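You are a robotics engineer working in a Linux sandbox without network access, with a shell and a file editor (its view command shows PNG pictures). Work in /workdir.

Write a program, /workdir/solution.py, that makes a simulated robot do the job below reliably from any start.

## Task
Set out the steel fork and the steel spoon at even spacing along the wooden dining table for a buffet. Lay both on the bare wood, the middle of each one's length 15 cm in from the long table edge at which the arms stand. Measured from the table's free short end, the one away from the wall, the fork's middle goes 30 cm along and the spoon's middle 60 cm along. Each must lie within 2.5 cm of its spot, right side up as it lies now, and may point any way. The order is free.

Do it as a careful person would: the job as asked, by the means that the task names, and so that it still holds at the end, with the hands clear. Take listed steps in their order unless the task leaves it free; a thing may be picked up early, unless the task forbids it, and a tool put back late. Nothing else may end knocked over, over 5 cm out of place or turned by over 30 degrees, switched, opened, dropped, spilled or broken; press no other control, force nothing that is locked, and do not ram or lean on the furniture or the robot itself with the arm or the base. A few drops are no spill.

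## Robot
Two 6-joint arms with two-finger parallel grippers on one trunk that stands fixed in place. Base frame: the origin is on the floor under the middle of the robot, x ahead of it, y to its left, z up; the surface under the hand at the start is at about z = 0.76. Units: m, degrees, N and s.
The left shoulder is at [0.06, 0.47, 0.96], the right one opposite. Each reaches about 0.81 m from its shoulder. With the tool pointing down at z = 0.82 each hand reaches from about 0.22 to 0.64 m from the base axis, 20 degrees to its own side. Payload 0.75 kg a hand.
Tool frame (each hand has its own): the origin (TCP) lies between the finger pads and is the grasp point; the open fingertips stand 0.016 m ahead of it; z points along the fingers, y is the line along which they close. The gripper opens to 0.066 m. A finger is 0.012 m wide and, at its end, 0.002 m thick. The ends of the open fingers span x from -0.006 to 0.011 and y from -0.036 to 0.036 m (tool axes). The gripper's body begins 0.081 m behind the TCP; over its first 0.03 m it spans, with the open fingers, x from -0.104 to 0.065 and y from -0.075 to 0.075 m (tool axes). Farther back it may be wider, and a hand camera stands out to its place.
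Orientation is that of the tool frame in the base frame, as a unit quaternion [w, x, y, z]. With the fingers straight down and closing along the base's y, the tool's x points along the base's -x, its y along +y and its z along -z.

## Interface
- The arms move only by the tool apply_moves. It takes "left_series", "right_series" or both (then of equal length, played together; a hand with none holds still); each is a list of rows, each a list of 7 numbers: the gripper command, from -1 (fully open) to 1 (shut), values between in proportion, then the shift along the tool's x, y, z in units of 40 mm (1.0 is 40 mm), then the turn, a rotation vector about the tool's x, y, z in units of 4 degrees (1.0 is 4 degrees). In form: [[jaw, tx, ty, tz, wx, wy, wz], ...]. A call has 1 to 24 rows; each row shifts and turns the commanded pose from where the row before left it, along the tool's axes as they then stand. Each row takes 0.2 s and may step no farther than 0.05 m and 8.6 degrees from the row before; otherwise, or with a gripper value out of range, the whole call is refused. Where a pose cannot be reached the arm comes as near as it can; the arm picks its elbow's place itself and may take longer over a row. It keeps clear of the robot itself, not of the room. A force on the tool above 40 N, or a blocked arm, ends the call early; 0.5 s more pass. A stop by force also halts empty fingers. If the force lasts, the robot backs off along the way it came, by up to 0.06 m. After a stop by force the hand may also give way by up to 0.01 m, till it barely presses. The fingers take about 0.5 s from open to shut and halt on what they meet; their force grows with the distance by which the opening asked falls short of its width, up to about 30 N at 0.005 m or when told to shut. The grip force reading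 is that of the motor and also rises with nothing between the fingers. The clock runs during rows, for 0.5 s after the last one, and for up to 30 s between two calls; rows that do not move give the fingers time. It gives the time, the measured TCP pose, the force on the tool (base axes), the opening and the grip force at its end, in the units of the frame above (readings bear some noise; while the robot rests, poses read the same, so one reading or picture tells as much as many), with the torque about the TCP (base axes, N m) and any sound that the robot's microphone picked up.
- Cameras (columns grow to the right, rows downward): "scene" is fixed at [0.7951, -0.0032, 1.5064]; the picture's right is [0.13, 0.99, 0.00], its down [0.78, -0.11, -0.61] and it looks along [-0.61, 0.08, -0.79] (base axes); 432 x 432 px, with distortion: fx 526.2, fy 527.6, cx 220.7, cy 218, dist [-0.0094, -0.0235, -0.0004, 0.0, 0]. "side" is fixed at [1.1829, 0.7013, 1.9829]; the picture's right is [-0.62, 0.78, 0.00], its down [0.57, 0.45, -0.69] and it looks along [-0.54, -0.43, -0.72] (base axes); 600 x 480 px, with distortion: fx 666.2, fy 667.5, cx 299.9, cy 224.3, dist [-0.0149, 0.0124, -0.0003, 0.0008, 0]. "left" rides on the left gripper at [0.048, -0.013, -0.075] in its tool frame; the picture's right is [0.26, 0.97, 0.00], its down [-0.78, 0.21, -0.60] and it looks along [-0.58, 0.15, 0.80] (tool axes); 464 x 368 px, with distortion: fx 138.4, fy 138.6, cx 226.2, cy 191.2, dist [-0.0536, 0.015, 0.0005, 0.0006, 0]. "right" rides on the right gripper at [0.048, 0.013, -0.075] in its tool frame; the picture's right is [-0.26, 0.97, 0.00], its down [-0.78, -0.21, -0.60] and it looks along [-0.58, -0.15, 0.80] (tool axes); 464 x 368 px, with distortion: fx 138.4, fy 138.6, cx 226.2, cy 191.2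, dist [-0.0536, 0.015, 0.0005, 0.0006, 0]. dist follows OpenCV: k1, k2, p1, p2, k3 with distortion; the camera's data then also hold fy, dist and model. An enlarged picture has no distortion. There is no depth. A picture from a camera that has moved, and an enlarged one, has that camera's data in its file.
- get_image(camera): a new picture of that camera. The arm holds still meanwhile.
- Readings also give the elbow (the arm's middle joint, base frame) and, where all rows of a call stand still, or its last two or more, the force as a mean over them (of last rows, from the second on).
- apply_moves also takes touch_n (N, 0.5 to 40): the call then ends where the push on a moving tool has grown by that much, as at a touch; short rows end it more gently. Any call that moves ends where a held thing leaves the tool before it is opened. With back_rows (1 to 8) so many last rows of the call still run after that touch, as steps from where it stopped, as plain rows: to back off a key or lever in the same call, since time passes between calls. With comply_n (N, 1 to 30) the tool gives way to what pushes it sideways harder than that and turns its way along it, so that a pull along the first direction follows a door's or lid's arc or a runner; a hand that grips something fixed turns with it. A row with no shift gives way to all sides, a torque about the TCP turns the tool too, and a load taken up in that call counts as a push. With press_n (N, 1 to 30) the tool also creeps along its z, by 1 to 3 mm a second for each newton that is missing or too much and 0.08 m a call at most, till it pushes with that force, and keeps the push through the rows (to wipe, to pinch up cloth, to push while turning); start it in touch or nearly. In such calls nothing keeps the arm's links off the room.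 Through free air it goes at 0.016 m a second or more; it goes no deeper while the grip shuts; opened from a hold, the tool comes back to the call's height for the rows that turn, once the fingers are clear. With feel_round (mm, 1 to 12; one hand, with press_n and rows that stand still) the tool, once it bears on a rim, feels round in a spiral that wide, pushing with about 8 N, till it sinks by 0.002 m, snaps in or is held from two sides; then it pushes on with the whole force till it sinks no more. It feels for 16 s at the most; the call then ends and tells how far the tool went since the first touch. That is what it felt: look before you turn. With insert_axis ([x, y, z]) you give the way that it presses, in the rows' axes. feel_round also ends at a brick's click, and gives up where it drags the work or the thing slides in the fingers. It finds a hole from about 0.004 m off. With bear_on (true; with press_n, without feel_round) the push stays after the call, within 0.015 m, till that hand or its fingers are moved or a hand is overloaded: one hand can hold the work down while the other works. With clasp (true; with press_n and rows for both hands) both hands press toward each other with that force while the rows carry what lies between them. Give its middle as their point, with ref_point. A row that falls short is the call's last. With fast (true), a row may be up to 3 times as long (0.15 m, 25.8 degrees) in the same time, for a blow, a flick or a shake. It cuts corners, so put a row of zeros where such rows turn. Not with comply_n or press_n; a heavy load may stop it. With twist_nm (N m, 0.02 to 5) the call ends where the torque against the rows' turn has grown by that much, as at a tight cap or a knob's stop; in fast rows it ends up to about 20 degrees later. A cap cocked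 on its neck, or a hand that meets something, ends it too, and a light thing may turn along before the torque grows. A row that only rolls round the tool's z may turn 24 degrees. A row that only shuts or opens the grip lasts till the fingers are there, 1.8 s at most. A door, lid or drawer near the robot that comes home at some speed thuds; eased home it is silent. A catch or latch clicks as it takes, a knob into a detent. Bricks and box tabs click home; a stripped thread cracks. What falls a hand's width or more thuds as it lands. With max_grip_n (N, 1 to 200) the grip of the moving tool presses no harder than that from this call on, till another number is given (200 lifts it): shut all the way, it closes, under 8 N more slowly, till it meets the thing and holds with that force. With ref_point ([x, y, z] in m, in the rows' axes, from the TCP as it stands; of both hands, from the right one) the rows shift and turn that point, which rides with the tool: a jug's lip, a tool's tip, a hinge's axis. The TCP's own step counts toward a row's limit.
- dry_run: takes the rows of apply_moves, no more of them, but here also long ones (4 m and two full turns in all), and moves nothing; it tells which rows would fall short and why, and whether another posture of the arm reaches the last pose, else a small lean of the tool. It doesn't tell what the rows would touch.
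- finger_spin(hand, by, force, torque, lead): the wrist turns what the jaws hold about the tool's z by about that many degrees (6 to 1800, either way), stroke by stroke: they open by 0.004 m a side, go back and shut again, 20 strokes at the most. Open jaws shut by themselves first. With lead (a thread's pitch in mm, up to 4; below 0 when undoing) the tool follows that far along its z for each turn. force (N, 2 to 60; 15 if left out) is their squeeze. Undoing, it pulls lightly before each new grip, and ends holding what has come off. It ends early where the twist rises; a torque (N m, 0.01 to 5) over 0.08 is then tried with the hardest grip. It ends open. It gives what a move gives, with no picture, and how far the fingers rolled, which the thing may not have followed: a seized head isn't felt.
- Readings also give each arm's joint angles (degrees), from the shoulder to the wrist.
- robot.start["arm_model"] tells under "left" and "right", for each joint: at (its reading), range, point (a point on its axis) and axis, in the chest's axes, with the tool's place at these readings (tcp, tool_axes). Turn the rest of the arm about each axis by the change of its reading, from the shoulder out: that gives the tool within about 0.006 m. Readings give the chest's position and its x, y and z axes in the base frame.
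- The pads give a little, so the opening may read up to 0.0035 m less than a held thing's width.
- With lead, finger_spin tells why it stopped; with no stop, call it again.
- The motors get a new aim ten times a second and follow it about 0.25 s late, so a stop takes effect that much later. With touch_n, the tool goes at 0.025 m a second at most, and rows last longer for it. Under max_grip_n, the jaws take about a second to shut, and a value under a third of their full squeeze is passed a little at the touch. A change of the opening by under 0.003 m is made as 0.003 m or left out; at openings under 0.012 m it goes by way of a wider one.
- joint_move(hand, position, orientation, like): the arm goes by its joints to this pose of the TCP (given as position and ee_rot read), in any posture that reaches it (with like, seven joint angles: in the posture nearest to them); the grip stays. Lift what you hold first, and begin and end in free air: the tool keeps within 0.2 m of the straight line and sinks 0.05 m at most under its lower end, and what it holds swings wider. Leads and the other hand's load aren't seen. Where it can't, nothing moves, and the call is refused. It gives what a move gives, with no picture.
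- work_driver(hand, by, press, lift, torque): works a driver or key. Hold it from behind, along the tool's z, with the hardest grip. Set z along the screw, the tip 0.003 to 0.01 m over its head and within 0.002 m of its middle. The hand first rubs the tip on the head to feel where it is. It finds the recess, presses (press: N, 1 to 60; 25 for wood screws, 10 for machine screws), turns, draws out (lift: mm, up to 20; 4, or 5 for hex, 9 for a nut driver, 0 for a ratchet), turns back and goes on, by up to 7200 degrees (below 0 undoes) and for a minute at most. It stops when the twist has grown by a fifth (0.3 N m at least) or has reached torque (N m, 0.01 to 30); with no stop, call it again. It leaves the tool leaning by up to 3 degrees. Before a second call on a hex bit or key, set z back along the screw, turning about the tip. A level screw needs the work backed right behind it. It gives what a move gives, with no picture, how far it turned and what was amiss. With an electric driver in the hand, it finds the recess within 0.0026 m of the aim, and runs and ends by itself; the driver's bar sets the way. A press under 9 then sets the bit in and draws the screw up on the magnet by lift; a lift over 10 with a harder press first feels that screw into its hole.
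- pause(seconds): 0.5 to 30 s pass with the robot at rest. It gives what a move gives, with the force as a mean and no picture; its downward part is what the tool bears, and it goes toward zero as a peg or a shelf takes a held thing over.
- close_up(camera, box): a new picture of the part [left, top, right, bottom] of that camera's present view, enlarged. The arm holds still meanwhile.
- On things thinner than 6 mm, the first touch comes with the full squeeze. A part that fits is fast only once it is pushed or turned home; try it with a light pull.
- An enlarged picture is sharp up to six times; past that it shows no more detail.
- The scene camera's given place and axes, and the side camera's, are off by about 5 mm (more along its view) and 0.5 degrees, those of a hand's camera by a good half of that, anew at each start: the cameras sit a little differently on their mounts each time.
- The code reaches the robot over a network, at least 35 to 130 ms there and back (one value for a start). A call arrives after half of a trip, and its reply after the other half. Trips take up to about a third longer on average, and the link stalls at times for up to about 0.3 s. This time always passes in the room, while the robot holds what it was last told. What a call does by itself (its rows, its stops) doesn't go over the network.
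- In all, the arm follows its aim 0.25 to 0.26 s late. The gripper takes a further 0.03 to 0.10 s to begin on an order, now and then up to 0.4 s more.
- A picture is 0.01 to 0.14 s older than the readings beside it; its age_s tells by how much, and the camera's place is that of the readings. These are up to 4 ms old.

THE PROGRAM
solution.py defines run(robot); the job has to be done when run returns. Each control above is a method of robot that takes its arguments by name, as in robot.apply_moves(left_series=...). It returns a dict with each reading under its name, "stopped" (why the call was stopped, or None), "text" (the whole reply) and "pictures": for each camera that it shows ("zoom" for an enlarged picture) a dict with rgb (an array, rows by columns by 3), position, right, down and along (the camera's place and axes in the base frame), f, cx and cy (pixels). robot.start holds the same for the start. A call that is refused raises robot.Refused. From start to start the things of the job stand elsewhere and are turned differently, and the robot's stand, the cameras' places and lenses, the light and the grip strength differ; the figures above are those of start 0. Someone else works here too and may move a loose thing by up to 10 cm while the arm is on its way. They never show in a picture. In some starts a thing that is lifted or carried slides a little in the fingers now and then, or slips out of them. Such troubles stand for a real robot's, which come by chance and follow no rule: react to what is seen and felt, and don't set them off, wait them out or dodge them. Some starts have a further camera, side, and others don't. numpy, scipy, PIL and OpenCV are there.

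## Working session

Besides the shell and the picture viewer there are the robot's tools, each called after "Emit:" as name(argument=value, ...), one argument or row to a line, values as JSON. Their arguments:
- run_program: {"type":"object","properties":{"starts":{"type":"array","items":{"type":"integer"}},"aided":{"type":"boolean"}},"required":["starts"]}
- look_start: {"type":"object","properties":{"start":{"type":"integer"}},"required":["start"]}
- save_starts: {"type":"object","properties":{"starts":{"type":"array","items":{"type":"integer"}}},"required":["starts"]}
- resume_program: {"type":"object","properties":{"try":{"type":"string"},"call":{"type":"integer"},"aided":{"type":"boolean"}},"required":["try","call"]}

Start 0 reads:
t: 0.0
left_position: [0.3806, 0.1738, 1.0009]
left_ee_rot: [-0.004, 0.001, 1.0, 0.004]
left_ft_force: [-0.8, 0.4, 0.6]
left_wrist_torque: [0.0, -0.06, -0.02]
left_grip_width: 0.066
left_gripper_force: 0.1
left_joint angles: [42.7, 16.0, 0.0, 80.0, 0.0, 84.6, 42.6]
left_elbow: [0.163, 0.375, 1.232]
right_position: [0.3943, -0.1388, 0.9728]
right_ee_rot: [-0.005, -0.001, 1.0, -0.005]
right_ft_force: [0.5, 0.3, -0.9]
right_wrist_torque: [-0.03, 0.0, 0.02]
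right_grip_width: 0.066
right_gripper_force: 0.0
right_joint angles: [44.8, 23.9, 0.0, 73.3, 0.0, 83.6, 44.6]
right_elbow: [0.1849, -0.346, 1.2098]
chest position: [-0.0, -0.0001, 0.9598]
chest axes: [[1.0, -0.0002, 0.0], [0.0002, 1.0, 0.0], [0.0, 0.0, 1.0]]
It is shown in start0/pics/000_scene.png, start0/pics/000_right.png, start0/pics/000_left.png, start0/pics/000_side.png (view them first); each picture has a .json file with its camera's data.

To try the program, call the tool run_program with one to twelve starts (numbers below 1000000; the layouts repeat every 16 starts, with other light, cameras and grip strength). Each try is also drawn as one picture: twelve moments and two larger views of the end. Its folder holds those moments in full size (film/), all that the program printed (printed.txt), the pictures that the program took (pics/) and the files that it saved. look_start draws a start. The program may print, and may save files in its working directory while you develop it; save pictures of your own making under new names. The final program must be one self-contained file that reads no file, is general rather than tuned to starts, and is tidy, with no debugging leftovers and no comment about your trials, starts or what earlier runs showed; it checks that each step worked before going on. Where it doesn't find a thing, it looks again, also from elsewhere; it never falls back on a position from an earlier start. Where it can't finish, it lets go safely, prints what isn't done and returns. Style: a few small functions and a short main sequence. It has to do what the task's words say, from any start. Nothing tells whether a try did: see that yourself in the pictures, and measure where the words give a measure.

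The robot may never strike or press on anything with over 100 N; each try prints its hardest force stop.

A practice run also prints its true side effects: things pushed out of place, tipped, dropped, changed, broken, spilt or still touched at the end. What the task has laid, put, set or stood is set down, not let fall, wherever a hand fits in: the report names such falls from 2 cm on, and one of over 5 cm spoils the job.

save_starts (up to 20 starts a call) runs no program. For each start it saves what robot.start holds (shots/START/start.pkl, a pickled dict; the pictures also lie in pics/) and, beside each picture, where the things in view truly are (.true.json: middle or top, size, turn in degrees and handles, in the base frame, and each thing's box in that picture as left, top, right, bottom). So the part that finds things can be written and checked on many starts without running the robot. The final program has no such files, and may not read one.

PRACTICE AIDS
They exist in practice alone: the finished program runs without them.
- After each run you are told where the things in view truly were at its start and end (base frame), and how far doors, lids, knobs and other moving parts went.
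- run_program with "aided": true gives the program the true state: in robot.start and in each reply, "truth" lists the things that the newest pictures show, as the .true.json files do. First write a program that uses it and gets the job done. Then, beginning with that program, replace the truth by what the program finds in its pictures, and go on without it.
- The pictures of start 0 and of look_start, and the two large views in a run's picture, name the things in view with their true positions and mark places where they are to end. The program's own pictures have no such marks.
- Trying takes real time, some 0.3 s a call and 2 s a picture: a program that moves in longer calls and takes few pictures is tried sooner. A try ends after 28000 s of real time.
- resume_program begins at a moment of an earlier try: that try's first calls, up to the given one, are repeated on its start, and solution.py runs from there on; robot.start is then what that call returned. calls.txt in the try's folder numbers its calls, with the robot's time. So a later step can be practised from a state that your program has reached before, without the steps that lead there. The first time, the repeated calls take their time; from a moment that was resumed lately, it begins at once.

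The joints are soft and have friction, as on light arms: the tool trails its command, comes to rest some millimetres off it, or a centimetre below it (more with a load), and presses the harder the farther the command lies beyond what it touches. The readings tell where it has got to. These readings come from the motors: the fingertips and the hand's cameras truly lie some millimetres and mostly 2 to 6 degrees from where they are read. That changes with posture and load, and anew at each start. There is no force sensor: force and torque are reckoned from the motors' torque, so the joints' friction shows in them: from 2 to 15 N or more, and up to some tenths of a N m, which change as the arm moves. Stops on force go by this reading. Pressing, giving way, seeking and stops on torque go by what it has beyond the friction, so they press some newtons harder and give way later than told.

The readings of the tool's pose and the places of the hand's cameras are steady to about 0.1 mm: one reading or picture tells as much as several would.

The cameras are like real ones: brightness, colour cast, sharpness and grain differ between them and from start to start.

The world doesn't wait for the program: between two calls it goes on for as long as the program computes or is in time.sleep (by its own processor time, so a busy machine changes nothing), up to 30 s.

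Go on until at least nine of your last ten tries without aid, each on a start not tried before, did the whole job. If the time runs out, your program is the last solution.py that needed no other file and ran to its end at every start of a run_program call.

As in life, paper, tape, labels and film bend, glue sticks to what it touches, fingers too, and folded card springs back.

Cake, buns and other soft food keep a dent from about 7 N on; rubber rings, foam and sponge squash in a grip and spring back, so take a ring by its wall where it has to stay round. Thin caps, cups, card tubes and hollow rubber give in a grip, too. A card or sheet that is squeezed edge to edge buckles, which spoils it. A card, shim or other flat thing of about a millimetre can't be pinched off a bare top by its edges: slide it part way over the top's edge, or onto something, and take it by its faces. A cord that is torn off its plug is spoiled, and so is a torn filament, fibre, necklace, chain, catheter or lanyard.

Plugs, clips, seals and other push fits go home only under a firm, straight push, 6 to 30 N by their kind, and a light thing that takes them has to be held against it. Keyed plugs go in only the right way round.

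```bash
cd /workdir; ls -laR . | head -50; cat start0/pics/*.json; nproc; python3 -V
```

```text
.:
total 16
drwxr-xr-x  4 agent agent 4096 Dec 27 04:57 .
drwxr-xr-x 22 root  root  4096 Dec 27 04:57 ..
drwxr-xr-x  2 agent agent 4096 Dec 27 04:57 pics
drwxr-xr-x  3 agent agent 4096 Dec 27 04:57 start0

./pics:
total 8
drwxr-xr-x 2 agent agent 4096 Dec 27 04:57 .
drwxr-xr-x 4 agent agent 4096 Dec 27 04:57 ..

./start0:
total 12
drwxr-xr-x 3 agent agent 4096 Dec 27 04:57 .
drwxr-xr-x 4 agent agent 4096 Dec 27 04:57 ..
drwxr-xr-x 2 agent agent 4096 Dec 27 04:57 pics

./start0/pics:
total 1248
drwxr-xr-x 2 agent agent   4096 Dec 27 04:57 .
drwxr-xr-x 3 agent agent   4096 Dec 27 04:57 ..
-rw-r--r-- 1 agent agent    273 Jan  1  1970 000_left.json
-rw-r--r-- 1 agent agent 253257 Jan  1  1970 000_left.png
-rw-r--r-- 1 agent agent    277 Jan  1  1970 000_right.json
-rw-r--r-- 1 agent agent 225027 Jan  1  1970 000_right.png
-rw-r--r-- 1 agent agent    273 Jan  1  1970 000_scene.json
-rw-r--r-- 1 agent agent 283825 Jan  1  1970 000_scene.png
-rw-r--r-- 1 agent agent    275 Jan  1  1970 000_side.json
-rw-r--r-- 1 agent agent 484335 Jan  1  1970 000_side.png
{"position": [0.3331, 0.1622, 1.076], "right": [-0.2553, 0.9668, 0.0093], "down": [0.7793, 0.2001, 0.5937], "along": [0.5722, 0.159, -0.8046], "f": 138.4, "cx": 226.2, "cy": 191.2, "fy": 138.6, "dist": [-0.0536, 0.015, 0.0005, 0.0006, 0], "model": "radial", "age_s": 0.099}{"position": [0.346, -0.1252, 1.0476], "right": [0.2544, 0.9671, -0.0123], "down": [0.7815, -0.1981, 0.5915], "along": [0.5695, -0.1602, -0.8062], "f": 138.4, "cx": 226.2, "cy": 191.2, "fy": 138.6, "dist": [-0.0536, 0.015, 0.0005, 0.0006, 0], "model": "radial", "age_s": 0.105}{"position": [0.7951, -0.0032, 1.5064], "right": [0.1336, 0.991, 0.0], "down": [0.7834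, -0.1056, -0.6125], "along": [-0.607, 0.0819, -0.7905], "f": 526.2, "cx": 220.7, "cy": 218.0, "fy": 527.6, "dist": [-0.0094, -0.0235, -0.0004, 0.0, 0], "model": "radial", "age_s": 0.103}{"position": [1.1829, 0.7013, 1.9829], "right": [-0.622, 0.783, 0.0], "down": [0.5654, 0.4491, -0.6918], "along": [-0.5417, -0.4304, -0.7221], "f": 666.2, "cx": 299.9, "cy": 224.3, "fy": 667.5, "dist": [-0.0149, 0.0124, -0.0003, 0.0008, 0], "model": "radial", "age_s": 0.108}2
Python 3.13.15
```

View /workdir/start0/pics/000_scene.png

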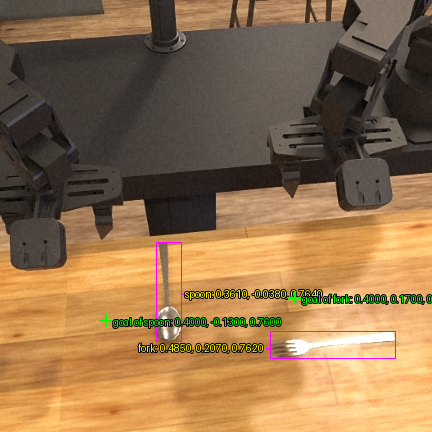

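View /workdir/start0/pics/000_side.png

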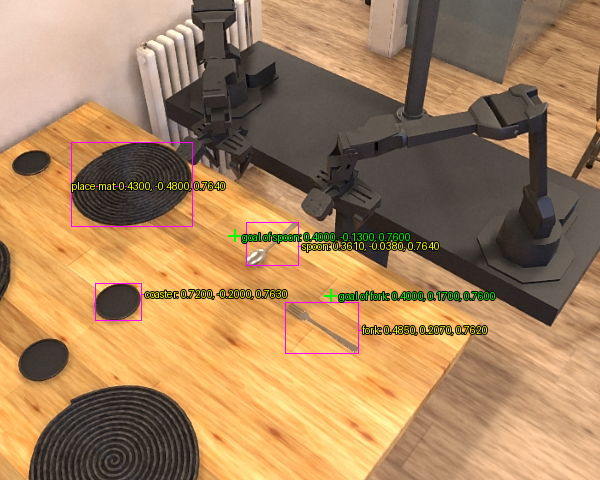

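View /workdir/start0/pics/000_left.png

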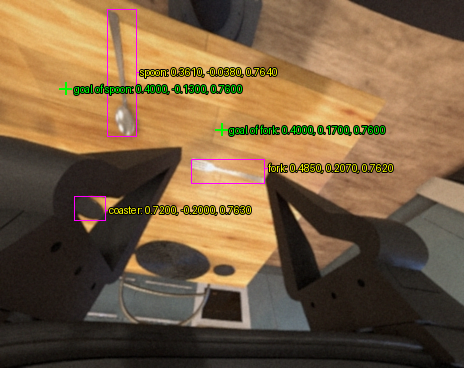

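View /workdir/start0/pics/000_right.png

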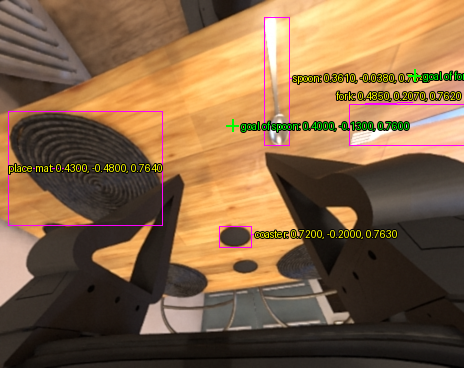

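Emit:
save_starts(
  starts=[0,1,2,3,4,5,6,7,8,9,10,11,12,13,14,15],
)

```text
shots/0: start.pkl, pics/000_scene.true.json, pics/000_right.true.json, pics/000_left.true.json, pics/000_side.true.json
shots/1: start.pkl, pics/000_scene.true.json, pics/000_right.true.json, pics/000_left.true.json, pics/000_side.true.json
shots/2: start.pkl, pics/000_scene.true.json, pics/000_right.true.json, pics/000_left.true.json, pics/000_side.true.json
shots/3: start.pkl, pics/000_scene.true.json, pics/000_right.true.json, pics/000_left.true.json, pics/000_side.true.json
shots/4: start.pkl, pics/000_scene.true.json, pics/000_right.true.json, pics/000_left.true.json, pics/000_side.true.json
shots/5: start.pkl, pics/000_scene.true.json, pics/000_right.true.json, pics/000_left.true.json, pics/000_side.true.json
shots/6: start.pkl, pics/000_scene.true.json, pics/000_right.true.json, pics/000_left.true.json, pics/000_side.true.json
shots/7: start.pkl, pics/000_scene.true.json, pics/000_right.true.json, pics/000_left.true.json, pics/000_side.true.json
shots/8: start.pkl, pics/000_scene.true.json, pics/000_right.true.json, pics/000_left.true.json, pics/000_side.true.json
shots/9: start.pkl, pics/000_scene.true.json, pics/000_right.true.json, pics/000_left.true.json, pics/000_side.true.json
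shots/10: start.pkl, pics/000_scene.true.json, pics/000_right.true.json, pics/000_left.true.json, pics/000_side.true.json
shots/11: start.pkl, pics/000_scene.true.json, pics/000_right.true.json, pics/000_left.true.json, pics/000_side.true.json
shots/12: start.pkl, pics/000_scene.true.json, pics/000_right.true.json, pics/000_left.true.json, pics/000_side.true.json
shots/13: start.pkl, pics/000_scene.true.json, pics/000_right.true.json, pics/000_left.true.json, pics/000_side.true.json
shots/14: start.pkl, pics/000_scene.true.json, pics/000_right.true.json, pics/000_left.true.json, pics/000_side.true.json
shots/15: start.pkl, pics/000_scene.true.json, pics/000_right.true.json, pics/000_left.true.json, pics/000_side.true.json
```

```bash
cd /workdir; ls -R shots/0 shots/1; cat shots/0/pics/*.true.json; python3 -c "
import pickle,pprint
s=pickle.load(open('shots/0/start.pkl','rb'))
for k,v in s.items():
    if k=='pictures':
        for c,p in v.items(): print(c,{a:(b if a!='rgb' else b.shape) for a,b in p.items()})
    else: print(k,':',v)
"; pip list 2>/dev/null
```

```text
shots/0:
pics
start.pkl

shots/0/pics:
000_left.json
000_left.png
000_left.true.json
000_right.json
000_right.png
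000_right.true.json
000_scene.json
000_scene.png
000_scene.true.json
000_side.json
000_side.png
000_side.true.json

shots/1:
pics
start.pkl

shots/1/pics:
000_left.json
000_left.png
000_left.true.json
000_right.json
000_right.png
000_right.true.json
000_scene.json
000_scene.png
000_scene.true.json
000_side.json
000_side.png
000_side.true.json
{"time_s": 0.0, "things": [{"name": "fork", "centre": [0.485, 0.207, 0.762], "size": [0.19, 0.024, 0.004], "yaw": -90.0, "tilt": 0, "foot_top_z": [0.76, 0.763], "box": [191, 159, 264, 183]}, {"name": "dining table", "top": [0.7, -0.2, 0.76], "size": [1.24, 0.8], "yaw": -90.0}, {"name": "spoon", "centre": [0.361, -0.038, 0.764], "size": [0.185, 0.036, 0.008], "yaw": 0.0, "tilt": 0, "foot_top_z": [0.76, 0.767], "box": [107, 9, 136, 136]}, {"name": "coaster", "centre": [0.72, -0.2, 0.763], "size": [0.104, 0.101, 0.007], "yaw": -90.0, "tilt": 0, "foot_top_z": [0.76, 0.767], "box": [74, 196, 105, 220]}, {"name": "place mat", "centre": [0.43, -0.48, 0.764], "size": [0.33, 0.337, 0.008], "yaw": -90.0, "tilt": 0, "foot_top_z": [0.76, 0.768]}]}{"time_s": 0.0, "things": [{"name": "fork", "centre": [0.485, 0.207, 0.762], "size": [0.19, 0.024, 0.004], "yaw": -90.0, "tilt": 0, "foot_top_z": [0.76, 0.763], "box": [349, 104, 475, 145]}, {"name": "dining table", "top": [0.7, -0.2, 0.76], "size": [1.24, 0.8], "yaw": -90.0}, {"name": "spoon", "centre": [0.361, -0.038, 0.764], "size": [0.185, 0.036, 0.008], "yaw": 0.0, "tilt": 0, "foot_top_z": [0.76, 0.767], "box": [264, 17, 289, 145]}, {"name": "coaster", "centre": [0.72, -0.2, 0.763], "size": [0.104, 0.101, 0.007], "yaw": -90.0, "tilt": 0, "foot_top_z": [0.76, 0.767], "box": [219, 226, 251, 247]}, {"name": "place mat", "centre": [0.43, -0.48, 0.764], "size": [0.33, 0.337, 0.008], "yaw": -90.0, "tilt":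 0, "foot_top_z": [0.76, 0.768], "box": [8, 111, 162, 225]}]}{"time_s": 0.0, "things": [{"name": "fork", "centre": [0.485, 0.207, 0.762], "size": [0.19, 0.024, 0.004], "yaw": -90.0, "tilt": 0, "foot_top_z": [0.76, 0.763], "box": [270, 331, 395, 358]}, {"name": "dining table", "top": [0.7, -0.2, 0.76], "size": [1.24, 0.8], "yaw": -90.0}, {"name": "spoon", "centre": [0.361, -0.038, 0.764], "size": [0.185, 0.036, 0.008], "yaw": 0.0, "tilt": 0, "foot_top_z": [0.76, 0.767], "box": [156, 242, 181, 341]}, {"name": "coaster", "centre": [0.72, -0.2, 0.763], "size": [0.104, 0.101, 0.007], "yaw": -90.0, "tilt": 0, "foot_top_z": [0.76, 0.767]}, {"name": "place mat", "centre": [0.43, -0.48, 0.764], "size": [0.33, 0.337, 0.008], "yaw": -90.0, "tilt": 0, "foot_top_z": [0.76, 0.768]}]}{"time_s": 0.0, "things": [{"name": "fork", "centre": [0.485, 0.207, 0.762], "size": [0.19, 0.024, 0.004], "yaw": -90.0, "tilt": 0, "foot_top_z": [0.76, 0.763], "box": [285, 302, 358, 353]}, {"name": "dining table", "top": [0.7, -0.2, 0.76], "size": [1.24, 0.8], "yaw": -90.0}, {"name": "spoon", "centre": [0.361, -0.038, 0.764], "size": [0.185, 0.036, 0.008], "yaw": 0.0, "tilt": 0, "foot_top_z": [0.76, 0.767], "box": [246, 222, 298, 265]}, {"name": "coaster", "centre": [0.72, -0.2, 0.763], "size": [0.104, 0.101, 0.007], "yaw": -90.0, "tilt": 0, "foot_top_z": [0.76, 0.767], "box": [95, 283, 141, 320]}, {"name": "place mat", "centre": [0.43, -0.48, 0.764], "size": [0.33, 0.337, 0.008], "yaw": -90.0, "tilt": 0, "foot_top_z": [0.76, 0.768], "box": [71, 142, 192, 226]}]}stopped : None
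text : t: 0.0
left_position: [0.3806, 0.1738, 1.0009]
left_ee_rot: [-0.004, 0.001, 1.0, 0.004]
left_ft_force: [-0.8, 0.4, 0.6]
left_wrist_torque: [0.0, -0.06, -0.02]
left_grip_width: 0.066
left_gripper_force: 0.1
left_joint angles: [42.7, 16.0, 0.0, 80.0, 0.0, 84.6, 42.6]
left_elbow: [0.163, 0.375, 1.232]
right_position: [0.3943, -0.1388, 0.9728]
right_ee_rot: [-0.005, -0.001, 1.0, -0.005]
right_ft_force: [0.5, 0.3, -0.9]
right_wrist_torque: [-0.03, 0.0, 0.02]
right_grip_width: 0.066
right_gripper_force: 0.0
right_joint angles: [44.8, 23.9, 0.0, 73.3, 0.0, 83.6, 44.6]
right_elbow: [0.1849, -0.346, 1.2098]
chest position: [-0.0, -0.0001, 0.9598]
chest axes: [[1.0, -0.0002, 0.0], [0.0002, 1.0, 0.0], [0.0, 0.0, 1.0]]
t : 0.0
left_position : [0.3806, 0.1738, 1.0009]
left_ee_rot : [-0.004, 0.001, 1.0, 0.004]
left_ft_force : [-0.8, 0.4, 0.6]
left_wrist_torque : [0.0, -0.06, -0.02]
left_grip_width : 0.066
left_gripper_force : 0.1
left_joint angles : [42.7, 16.0, 0.0, 80.0, 0.0, 84.6, 42.6]
left_elbow : [0.163, 0.375, 1.232]
right_position : [0.3943, -0.1388, 0.9728]
right_ee_rot : [-0.005, -0.001, 1.0, -0.005]
right_ft_force : [0.5, 0.3, -0.9]
right_wrist_torque : [-0.03, 0.0, 0.02]
right_grip_width : 0.066
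right_gripper_force : 0.0
right_joint angles : [44.8, 23.9, 0.0, 73.3, 0.0, 83.6, 44.6]
right_elbow : [0.1849, -0.346, 1.2098]
chest position : [-0.0, -0.0001, 0.9598]
chest axes : [[1.0, -0.0002, 0.0], [0.0002, 1.0, 0.0], [0.0, 0.0, 1.0]]
scene {'position': array([ 0.7951, -0.0032,  1.5064]), 'right': array([0.1336, 0.991 , 0.    ]), 'down': array([ 0.7834, -0.1056, -0.6125]), 'along': array([-0.607 ,  0.0819, -0.7905]), 'f': 526.2, 'cx': 220.7, 'cy': 218.0, 'fy': 527.6, 'dist': array([-0.0094, -0.0235, -0.0004,  0.    ,  0.    ]), 'model': 'radial', 'age_s': 0.103, 'rgb': (432, 432, 3)}
right {'position': array([ 0.346 , -0.1252,  1.0476]), 'right': array([ 0.2544,  0.9671, -0.0123]), 'down': array([ 0.7815, -0.1981,  0.5915]), 'along': array([ 0.5695, -0.1602, -0.8062]), 'f': 138.4, 'cx': 226.2, 'cy': 191.2, 'fy': 138.6, 'dist': array([-0.0536,  0.015 ,  0.0005,  0.0006,  0.    ]), 'model': 'radial', 'age_s': 0.105, 'rgb': (368, 464, 3)}
left {'position': array([0.3331, 0.1622, 1.076 ]), 'right': array([-0.2553,  0.9668,  0.0093]), 'down': array([0.7793, 0.2001, 0.5937]), 'along': array([ 0.5722,  0.159 , -0.8046]), 'f': 138.4, 'cx': 226.2, 'cy': 191.2, 'fy': 138.6, 'dist': array([-0.0536,  0.015 ,  0.0005,  0.0006,  0.    ]), 'model': 'radial', 'age_s': 0.099, 'rgb': (368, 464, 3)}
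side {'position': array([1.1829, 0.7013, 1.9829]), 'right': array([-0.622,  0.783,  0.   ]), 'down': array([ 0.5654,  0.4491, -0.6918]), 'along': array([-0.5417, -0.4304, -0.7221]), 'f': 666.2, 'cx': 299.9, 'cy': 224.3, 'fy': 667.5, 'dist': array([-0.0149,  0.0124, -0.0003,  0.0008,  0.    ]), 'model': 'radial', 'age_s': 0.108, 'rgb': (480, 600, 3)}
arm_model : {'left': {'at': [42.72, 16.03, 0.0, 79.96, -0.01, 84.63, 42.63], 'range': [[-175.0, 175.0], [-104.0, 70.0], [0.0, 0.0], [2.0, 178.0], [-175.0, 175.0], [-105.0, 126.0], [-175.0, 175.0]], 'point': [[0.06, 0.47, -0.048], [0.06, 0.47, 0.0], [0.06, 0.47, 0.0], [0.1629, 0.375, 0.2719], [0.309, 0.24, 0.251], [0.3821, 0.1726, 0.2406], [0.3813, 0.1733, 0.1358]], 'axis': [[0.0, 0.0, -1.0], [0.6784, 0.7347, 0.0], [0.0, 0.0, 0.0], [0.6784, 0.7347, 0.0], [-0.7307, 0.6747, 0.1044], [0.6784, 0.7347, 0.0001], [0.008, -0.0076, 0.9999]], 'slides': [False, False, False, False, False, False, False], 'tcp': [0.3806, 0.1741, 0.0408], 'tool_axes': [[-1.0, 0.0007, 0.0072], [0.0008, 1.0, 0.0076], [-0.0072, 0.0076, -0.9999]]}, 'right': {'at': [44.77, 23.9, 0.0, 73.35, 0.0, 83.64, 44.64], 'range': [[-175.0, 175.0], [-104.0, 70.0], [0.0, 0.0], [2.0, 178.0], [-175.0, 175.0], [-105.0, 126.0], [-175.0, 175.0]], 'point': [[0.06, -0.47, -0.048], [0.06, -0.47, 0.0], [0.06, -0.47, 0.0], [0.1849, -0.3461, 0.2502], [0.3258, -0.2063, 0.2249], [0.3962, -0.1364, 0.2123], [0.3951, -0.1376, 0.1076]], 'axis': [[0.0, 0.0, 1.0], [-0.7043, 0.7099, 0.0], [0.0, 0.0, 0.0], [-0.7043, 0.7099, 0.0], [0.7042, 0.6987, -0.1261], [-0.7043, 0.7099, 0.0001], [-0.011, -0.0108, -0.9999]], 'slides': [False, False, False, False, False, False, False], 'tcp': [0.3941, -0.1386, 0.0126], 'tool_axes': [[-0.9999, -0.0015, 0.0102], [-0.0016, 0.9999, -0.0108], [-0.0102, -0.0108, -0.9999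]]}}
```

```bash
cd /workdir; cat > tab.py <<'E'
import pickle,json,glob,sys,os
import numpy as np
for n in range(16):
    s=pickle.load(open(f'shots/{n}/start.pkl','rb'))
    th={}
    for f in glob.glob(f'shots/{n}/pics/*.true.json'):
        for t in json.load(open(f))['things']: th[t['name']+str(t.get('centre',''))]=t
    print('---',n,list(s['pictures']),s['left_position'],s['right_position'], s['arm_model']['left']['point'][1], s['chest position'])
    for c in ('scene','side'):
        if c in s['pictures']:
            p=s['pictures'][c]; print('   ',c,p['position'],p['along'],p['f'],p['rgb'].shape)
    for t in th.values(): print('   ',{k:v for k,v in t.items() if k not in('box',)})
E
python3 tab.py
```

```text
--- 0 ['scene', 'right', 'left', 'side'] [0.3806, 0.1738, 1.0009] [0.3943, -0.1388, 0.9728] [0.06, 0.47, 0.0] [-0.0, -0.0001, 0.9598]
    scene [ 0.7951 -0.0032  1.5064] [-0.607   0.0819 -0.7905] 526.2 (432, 432, 3)
    side [1.1829 0.7013 1.9829] [-0.5417 -0.4304 -0.7221] 666.2 (480, 600, 3)
    {'name': 'fork', 'centre': [0.485, 0.207, 0.762], 'size': [0.19, 0.024, 0.004], 'yaw': -90.0, 'tilt': 0, 'foot_top_z': [0.76, 0.763]}
    {'name': 'dining table', 'top': [0.7, -0.2, 0.76], 'size': [1.24, 0.8], 'yaw': -90.0}
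    {'name': 'spoon', 'centre': [0.361, -0.038, 0.764], 'size': [0.185, 0.036, 0.008], 'yaw': 0.0, 'tilt': 0, 'foot_top_z': [0.76, 0.767]}
    {'name': 'coaster', 'centre': [0.72, -0.2, 0.763], 'size': [0.104, 0.101, 0.007], 'yaw': -90.0, 'tilt': 0, 'foot_top_z': [0.76, 0.767]}
    {'name': 'place mat', 'centre': [0.43, -0.48, 0.764], 'size': [0.33, 0.337, 0.008], 'yaw': -90.0, 'tilt': 0, 'foot_top_z': [0.76, 0.768]}
--- 1 ['scene', 'right', 'left', 'side'] [0.3702, 0.1952, 1.0285] [0.3985, -0.1267, 0.9694] [0.06, 0.47, 0.0] [-0.0, 0.0001, 0.9599]
    scene [ 0.7676 -0.3498  1.3881] [-0.5765  0.495  -0.6502] 450.1 (432, 432, 3)
    side [0.7479 0.4877 1.388 ] [-0.5083 -0.525  -0.6827] 545.0 (480, 600, 3)
    {'name': 'fork', 'centre': [0.514, 0.186, 0.762], 'size': [0.19, 0.024, 0.004], 'yaw': -90.0, 'tilt': 0, 'foot_top_z': [0.76, 0.763]}
    {'name': 'dining table', 'top': [0.7, -0.2, 0.76], 'size': [1.24, 0.8], 'yaw': -90.0}
    {'name': 'spoon', 'centre': [0.371, -0.028, 0.764], 'size': [0.185, 0.036, 0.008], 'yaw': 0.0, 'tilt': 0, 'foot_top_z': [0.76, 0.767]}
    {'name': 'coaster', 'centre': [0.72, -0.2, 0.763], 'size': [0.104, 0.101, 0.007], 'yaw': -90.0, 'tilt': 0, 'foot_top_z': [0.76, 0.767]}
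    {'name': 'place mat', 'centre': [0.43, -0.48, 0.764], 'size': [0.33, 0.337, 0.008], 'yaw': -90.0, 'tilt': 0, 'foot_top_z': [0.76, 0.768]}
--- 2 ['scene', 'right', 'left', 'side'] [0.3331, 0.1207, 1.0474] [0.3324, -0.1213, 1.0328] [0.06, 0.47, 0.0] [-0.0001, -0.0, 0.9601]
    scene [ 0.6022 -0.3444  1.5297] [-0.4033  0.4055 -0.8203] 477.2 (432, 432, 3)
    side [0.8566 0.4165 1.273 ] [-0.6729 -0.5159 -0.5302] 645.2 (480, 600, 3)
    {'name': 'fork', 'centre': [0.478, 0.099, 0.762], 'size': [0.19, 0.024, 0.004], 'yaw': -90.0, 'tilt': 0, 'foot_top_z': [0.76, 0.763]}
    {'name': 'dining table', 'top': [0.65, -0.25, 0.76], 'size': [1.24, 0.8], 'yaw': -90.0}
    {'name': 'spoon', 'centre': [0.467, -0.041, 0.764], 'size': [0.185, 0.036, 0.008], 'yaw': 0.0, 'tilt': 0, 'foot_top_z': [0.76, 0.767]}
    {'name': 'coaster', 'centre': [0.67, -0.25, 0.763], 'size': [0.104, 0.101, 0.007], 'yaw': -90.0, 'tilt': 0, 'foot_top_z': [0.76, 0.767]}
--- 3 ['scene', 'right', 'left', 'side'] [0.3702, 0.1941, 0.9537] [0.401, -0.1174, 0.9478] [0.06, 0.47, 0.0] [-0.0, 0.0, 0.9602]
    scene [0.7532 0.4001 1.4419] [-0.474  -0.4933 -0.7294] 446.3 (432, 432, 3)
    side [ 0.8227 -0.2278  1.4419] [-0.624   0.2944 -0.7238] 604.1 (480, 600, 3)
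    {'name': 'fork', 'centre': [0.504, 0.168, 0.762], 'size': [0.19, 0.024, 0.004], 'yaw': -90.0, 'tilt': 0, 'foot_top_z': [0.76, 0.763]}
    {'name': 'dining table', 'top': [0.65, -0.25, 0.76], 'size': [1.24, 0.8], 'yaw': -90.0}
    {'name': 'spoon', 'centre': [0.443, -0.056, 0.764], 'size': [0.185, 0.036, 0.008], 'yaw': 0.0, 'tilt': 0, 'foot_top_z': [0.76, 0.767]}
    {'name': 'coaster', 'centre': [0.67, -0.25, 0.763], 'size': [0.104, 0.101, 0.007], 'yaw': -90.0, 'tilt': 0, 'foot_top_z': [0.76, 0.767]}
--- 4 ['scene', 'right', 'left', 'side'] [0.372, 0.1912, 0.9869] [0.3354, -0.115, 1.0479] [0.06, 0.47, 0.0] [0.0001, 0.0001, 0.9599]
    scene [ 0.7376 -0.4506  1.8273] [-0.3951  0.3882 -0.8326] 577.7 (432, 432, 3)
    side [ 1.197  -0.3981  1.4406] [-0.7766  0.3678 -0.5115] 666.2 (480, 600, 3)
    {'name': 'fork', 'centre': [0.469, 0.179, 0.762], 'size': [0.19, 0.024, 0.004], 'yaw': -90.0, 'tilt': 0, 'foot_top_z': [0.76, 0.763]}
    {'name': 'dining table', 'top': [0.65, -0.25, 0.76], 'size': [1.24, 0.8], 'yaw': -90.0}
    {'name': 'spoon', 'centre': [0.421, -0.07, 0.764], 'size': [0.185, 0.036, 0.008], 'yaw': 0.0, 'tilt': 0, 'foot_top_z': [0.76, 0.767]}
--- 5 ['scene', 'right', 'left', 'side'] [0.3364, 0.3501, 1.0223] [0.2885, 0.0169, 0.9164] [0.06, 0.47, 0.0] [0.0001, 0.0, 0.9599]
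    scene [-0.135   0.6643  1.5941] [ 0.6527 -0.2601 -0.7115] 358.3 (432, 432, 3)
    side [0.9135 0.9671 1.4549] [-0.5055 -0.4901 -0.7102] 555.4 (480, 600, 3)
    {'name': 'fork', 'centre': [0.597, 0.806, 0.762], 'size': [0.19, 0.024, 0.004], 'yaw': -45.0, 'tilt': 0, 'foot_top_z': [0.76, 0.763]}
    {'name': 'dining table', 'top': [0.919, 0.636, 0.76], 'size': [1.24, 0.8], 'yaw': -45.0}
    {'name': 'spoon', 'centre': [0.549, 0.604, 0.764], 'size': [0.185, 0.036, 0.008], 'yaw': 45.0, 'tilt': 0, 'foot_top_z': [0.76, 0.767]}
--- 6 ['scene', 'right', 'left', 'side'] [0.3298, 0.1294, 1.0337] [0.4087, -0.1685, 0.9434] [0.06, 0.47, 0.0] [-0.0001, -0.0001, 0.96]
    scene [0.8017 0.6929 1.6713] [-0.4132 -0.5617 -0.7168] 577.7 (432, 432, 3)
    side [0.8678 0.1146 1.434 ] [-0.6937 -0.1236 -0.7096] 616.8 (480, 600, 3)
    {'name': 'fork', 'centre': [0.504, 0.159, 0.762], 'size': [0.19, 0.024, 0.004], 'yaw': -90.0, 'tilt': 0, 'foot_top_z': [0.76, 0.763]}
    {'name': 'dining table', 'top': [0.65, -0.25, 0.76], 'size': [1.24, 0.8], 'yaw': -90.0}
    {'name': 'spoon', 'centre': [0.423, -0.101, 0.764], 'size': [0.185, 0.036, 0.008], 'yaw': 0.0, 'tilt': 0, 'foot_top_z': [0.76, 0.767]}
    {'name': 'coaster', 'centre': [0.67, -0.25, 0.763], 'size': [0.104, 0.101, 0.007], 'yaw': -90.0, 'tilt': 0, 'foot_top_z': [0.76, 0.767]}
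    {'name': 'place mat', 'centre': [0.38, -0.53, 0.764], 'size': [0.33, 0.337, 0.008], 'yaw': -90.0, 'tilt': 0, 'foot_top_z': [0.76, 0.768]}
--- 7 ['scene', 'right', 'left', 'side'] [0.3125, 0.729, 0.9835] [0.3246, -0.1414, 1.0406] [0.06, 0.47, 0.0] [-0.0, 0.0001, 0.9601]
    scene [1.1402 0.1029 1.4152] [-0.8066  0.1231 -0.5781] 346.0 (432, 432, 3)
    side [0.9238 0.6656 1.5629] [-0.5259 -0.5627 -0.6377] 666.2 (480, 600, 3)
    {'name': 'fork', 'centre': [0.507, 0.19, 0.762], 'size': [0.19, 0.024, 0.004], 'yaw': -90.0, 'tilt': 0, 'foot_top_z': [0.76, 0.763]}
    {'name': 'dining table', 'top': [0.65, -0.25, 0.76], 'size': [1.24, 0.8], 'yaw': -90.0}
    {'name': 'spoon', 'centre': [0.454, -0.033, 0.764], 'size': [0.185, 0.036, 0.008], 'yaw': 0.0, 'tilt': 0, 'foot_top_z': [0.76, 0.767]}
--- 8 ['scene', 'right', 'left', 'side'] [0.3153, 0.1604, 1.0331] [0.3265, -0.1366, 1.007] [0.06, 0.47, 0.0] [0.0, 0.0001, 0.9597]
    scene [ 0.8707 -0.2667  1.2805] [-0.7655  0.3629 -0.5313] 475.2 (432, 432, 3)
    side [0.7093 0.895  1.4511] [-0.3928 -0.7517 -0.5298] 666.2 (480, 600, 3)
    {'name': 'fork', 'centre': [0.443, 0.162, 0.762], 'size': [0.19, 0.024, 0.004], 'yaw': -90.0, 'tilt': 0, 'foot_top_z': [0.76, 0.763]}
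    {'name': 'dining table', 'top': [0.65, -0.25, 0.76], 'size': [1.24, 0.8], 'yaw': -90.0}
    {'name': 'spoon', 'centre': [0.311, -0.102, 0.764], 'size': [0.185, 0.036, 0.008], 'yaw': 0.0, 'tilt': 0, 'foot_top_z': [0.76, 0.767]}
    {'name': 'coaster', 'centre': [0.67, -0.25, 0.763], 'size': [0.104, 0.101, 0.007], 'yaw': -90.0, 'tilt': 0, 'foot_top_z': [0.76, 0.767]}
--- 9 ['scene', 'right', 'left', 'side'] [0.4081, 0.2503, 1.0057] [0.3229, -0.145, 1.0156] [0.06, 0.47, 0.0] [0.0001, 0.0001, 0.96]
    scene [ 0.8496 -0.1406  1.3578] [-0.6979  0.2621 -0.6665] 521.3 (432, 432, 3)
    side [1.1555 0.4473 1.4456] [-0.7623 -0.3798 -0.5241] 666.2 (480, 600, 3)
    {'name': 'fork', 'centre': [0.492, 0.051, 0.762], 'size': [0.19, 0.024, 0.004], 'yaw': -90.0, 'tilt': 0, 'foot_top_z': [0.76, 0.763]}
    {'name': 'dining table', 'top': [0.7, -0.2, 0.76], 'size': [1.24, 0.8], 'yaw': -90.0}
    {'name': 'spoon', 'centre': [0.34, 0.013, 0.764], 'size': [0.185, 0.036, 0.008], 'yaw': 0.0, 'tilt': 0, 'foot_top_z': [0.76, 0.767]}
    {'name': 'place mat', 'centre': [0.43, -0.48, 0.764], 'size': [0.33, 0.337, 0.008], 'yaw': -90.0, 'tilt': 0, 'foot_top_z': [0.76, 0.768]}
--- 10 ['scene', 'right', 'left', 'side'] [0.3253, 0.1402, 1.0171] [0.3866, -0.1588, 0.98] [0.06, 0.47, 0.0] [-0.0001, 0.0001, 0.9601]
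    scene [ 0.9111 -0.0888  1.32  ] [-0.8037  0.2005 -0.5603] 509.3 (432, 432, 3)
    side [0.9462 0.4928 1.6939] [-0.5651 -0.4084 -0.7169] 666.2 (480, 600, 3)
    {'name': 'fork', 'centre': [0.418, 0.215, 0.762], 'size': [0.19, 0.024, 0.004], 'yaw': -90.0, 'tilt': 0, 'foot_top_z': [0.76, 0.763]}
    {'name': 'dining table', 'top': [0.65, -0.25, 0.76], 'size': [1.24, 0.8], 'yaw': -90.0}
    {'name': 'spoon', 'centre': [0.305, -0.049, 0.764], 'size': [0.185, 0.036, 0.008], 'yaw': 0.0, 'tilt': 0, 'foot_top_z': [0.76, 0.767]}
    {'name': 'coaster', 'centre': [0.67, -0.25, 0.763], 'size': [0.104, 0.101, 0.007], 'yaw': -90.0, 'tilt': 0, 'foot_top_z': [0.76, 0.767]}
    {'name': 'place mat', 'centre': [0.38, -0.53, 0.764], 'size': [0.33, 0.337, 0.008], 'yaw': -90.0, 'tilt': 0, 'foot_top_z': [0.76, 0.768]}
--- 11 ['scene', 'right', 'left', 'side'] [0.3722, 0.191, 1.0201] [0.2804, -0.0741, 1.0248] [0.06, 0.47, 0.0] [-0.0, -0.0, 0.9599]
    scene [ 0.8477 -0.743   1.5705] [-0.4687  0.6471 -0.6013] 577.7 (432, 432, 3)
    side [ 0.9756 -0.0798  1.3718] [-0.7695  0.1725 -0.6149] 665.4 (480, 600, 3)
    {'name': 'fork', 'centre': [0.531, 0.226, 0.762], 'size': [0.19, 0.024, 0.004], 'yaw': -90.0, 'tilt': 0, 'foot_top_z': [0.76, 0.763]}
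    {'name': 'dining table', 'top': [0.65, -0.25, 0.76], 'size': [1.24, 0.8], 'yaw': -90.0}
    {'name': 'spoon', 'centre': [0.439, -0.019, 0.764], 'size': [0.185, 0.036, 0.008], 'yaw': 0.0, 'tilt': 0, 'foot_top_z': [0.76, 0.767]}
--- 12 ['scene', 'right', 'left', 'side'] [0.3794, 0.1758, 0.9471] [0.3998, -0.1205, 0.9669] [0.06, 0.47, 0.0] [-0.0001, 0.0001, 0.9599]
    scene [ 0.0452 -0.3028  1.5353] [ 0.3133  0.419  -0.8522] 577.7 (432, 432, 3)
    side [ 0.7565 -0.5428  1.7   ] [-0.4317  0.5155 -0.7402] 666.2 (480, 600, 3)
    {'name': 'fork', 'centre': [0.414, 0.251, 0.762], 'size': [0.19, 0.024, 0.004], 'yaw': -90.0, 'tilt': 0, 'foot_top_z': [0.76, 0.763]}
    {'name': 'dining table', 'top': [0.7, -0.2, 0.76], 'size': [1.24, 0.8], 'yaw': -90.0}
    {'name': 'spoon', 'centre': [0.328, -0.005, 0.764], 'size': [0.185, 0.036, 0.008], 'yaw': 0.0, 'tilt': 0, 'foot_top_z': [0.76, 0.767]}
    {'name': 'coaster', 'centre': [0.72, -0.2, 0.763], 'size': [0.104, 0.101, 0.007], 'yaw': -90.0, 'tilt': 0, 'foot_top_z': [0.76, 0.767]}
    {'name': 'place mat', 'centre': [0.43, -0.48, 0.764], 'size': [0.33, 0.337, 0.008], 'yaw': -90.0, 'tilt': 0, 'foot_top_z': [0.76, 0.768]}
--- 13 ['scene', 'right', 'left', 'side'] [0.3801, 0.174, 0.9903] [0.3245, -0.1421, 1.0029] [0.06, 0.47, 0.0] [0.0, -0.0, 0.9599]
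    scene [0.9594 0.1671 1.2714] [-0.8178 -0.212  -0.535 ] 556.6 (432, 432, 3)
    side [0.8356 0.8457 1.4374] [-0.4614 -0.7184 -0.5206] 666.2 (480, 600, 3)
    {'name': 'fork', 'centre': [0.481, 0.151, 0.762], 'size': [0.19, 0.024, 0.004], 'yaw': -90.0, 'tilt': 0, 'foot_top_z': [0.76, 0.763]}
    {'name': 'dining table', 'top': [0.7, -0.25, 0.76], 'size': [1.24, 0.8], 'yaw': -90.0}
    {'name': 'spoon', 'centre': [0.335, -0.049, 0.764], 'size': [0.185, 0.036, 0.008], 'yaw': 0.0, 'tilt': 0, 'foot_top_z': [0.76, 0.767]}
--- 14 ['scene', 'right', 'left', 'side'] [0.3841, 0.1657, 0.948] [0.385, -0.1619, 0.9599] [0.06, 0.47, 0.0] [0.0002, 0.0, 0.9602]
    scene [ 0.4098 -0.6138  1.3051] [-0.1713  0.8133 -0.5561] 547.8 (432, 432, 3)
    side [0.7087 0.5284 1.305 ] [-0.5037 -0.6259 -0.5954] 580.8 (480, 600, 3)
    {'name': 'fork', 'centre': [0.483, 0.143, 0.762], 'size': [0.19, 0.024, 0.004], 'yaw': -90.0, 'tilt': 0, 'foot_top_z': [0.76, 0.763]}
    {'name': 'dining table', 'top': [0.7, -0.25, 0.76], 'size': [1.24, 0.8], 'yaw': -90.0}
    {'name': 'spoon', 'centre': [0.396, -0.006, 0.764], 'size': [0.185, 0.036, 0.008], 'yaw': 0.0, 'tilt': 0, 'foot_top_z': [0.76, 0.767]}
    {'name': 'coaster', 'centre': [0.72, -0.25, 0.763], 'size': [0.104, 0.101, 0.007], 'yaw': -90.0, 'tilt': 0, 'foot_top_z': [0.76, 0.767]}
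    {'name': 'place mat', 'centre': [0.43, -0.53, 0.764], 'size': [0.33, 0.337, 0.008], 'yaw': -90.0, 'tilt': 0, 'foot_top_z': [0.76, 0.768]}
--- 15 ['scene', 'right', 'left', 'side'] [0.3348, 0.1158, 0.9834] [0.338, -0.1052, 1.0058] [0.06, 0.47, 0.0] [0.0001, -0.0, 0.9598]
    scene [ 0.7588 -0.2842  1.4268] [-0.6071  0.3524 -0.7122] 491.6 (432, 432, 3)
    side [0.7461 0.3188 1.4267] [-0.5753 -0.3755 -0.7267] 550.6 (480, 600, 3)
    {'name': 'fork', 'centre': [0.483, 0.112, 0.762], 'size': [0.19, 0.024, 0.004], 'yaw': -90.0, 'tilt': 0, 'foot_top_z': [0.76, 0.763]}
    {'name': 'dining table', 'top': [0.65, -0.25, 0.76], 'size': [1.24, 0.8], 'yaw': -90.0}
    {'name': 'spoon', 'centre': [0.41, -0.019, 0.764], 'size': [0.185, 0.036, 0.008], 'yaw': 0.0, 'tilt': 0, 'foot_top_z': [0.76, 0.767]}
    {'name': 'coaster', 'centre': [0.67, -0.25, 0.763], 'size': [0.104, 0.101, 0.007], 'yaw': -90.0, 'tilt': 0, 'foot_top_z': [0.76, 0.767]}
```

```bash
cd /workdir; cat > mont.py <<'E'
import pickle,sys,cv2,numpy as np
def mont(ims,cols):
    h=max(i.shape[0] for i in ims); w=max(i.shape[1] for i in ims)
    rows=(len(ims)+cols-1)//cols
    M=np.zeros((rows*h,cols*w,3),np.uint8)
    for k,i in enumerate(ims): M[k//cols*h:k//cols*h+i.shape[0],k%cols*w:k%cols*w+i.shape[1]]=i
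    return M
if __name__=='__main__':
  for cam in ('scene','side','left','right'):
    ims=[]
    for n in range(16):
        s=pickle.load(open(f'shots/{n}/start.pkl','rb'))
        if cam in s['pictures']:
            im=s['pictures'][cam]['rgb'][:,:,::-1].copy()
            cv2.putText(im,str(n),(5,25),0,0.9,(0,255,0),2); ims.append(im)
    cv2.imwrite(f'm_{cam}.png',mont(ims,4))
E
python3 mont.py
```

```text
(no output)
```

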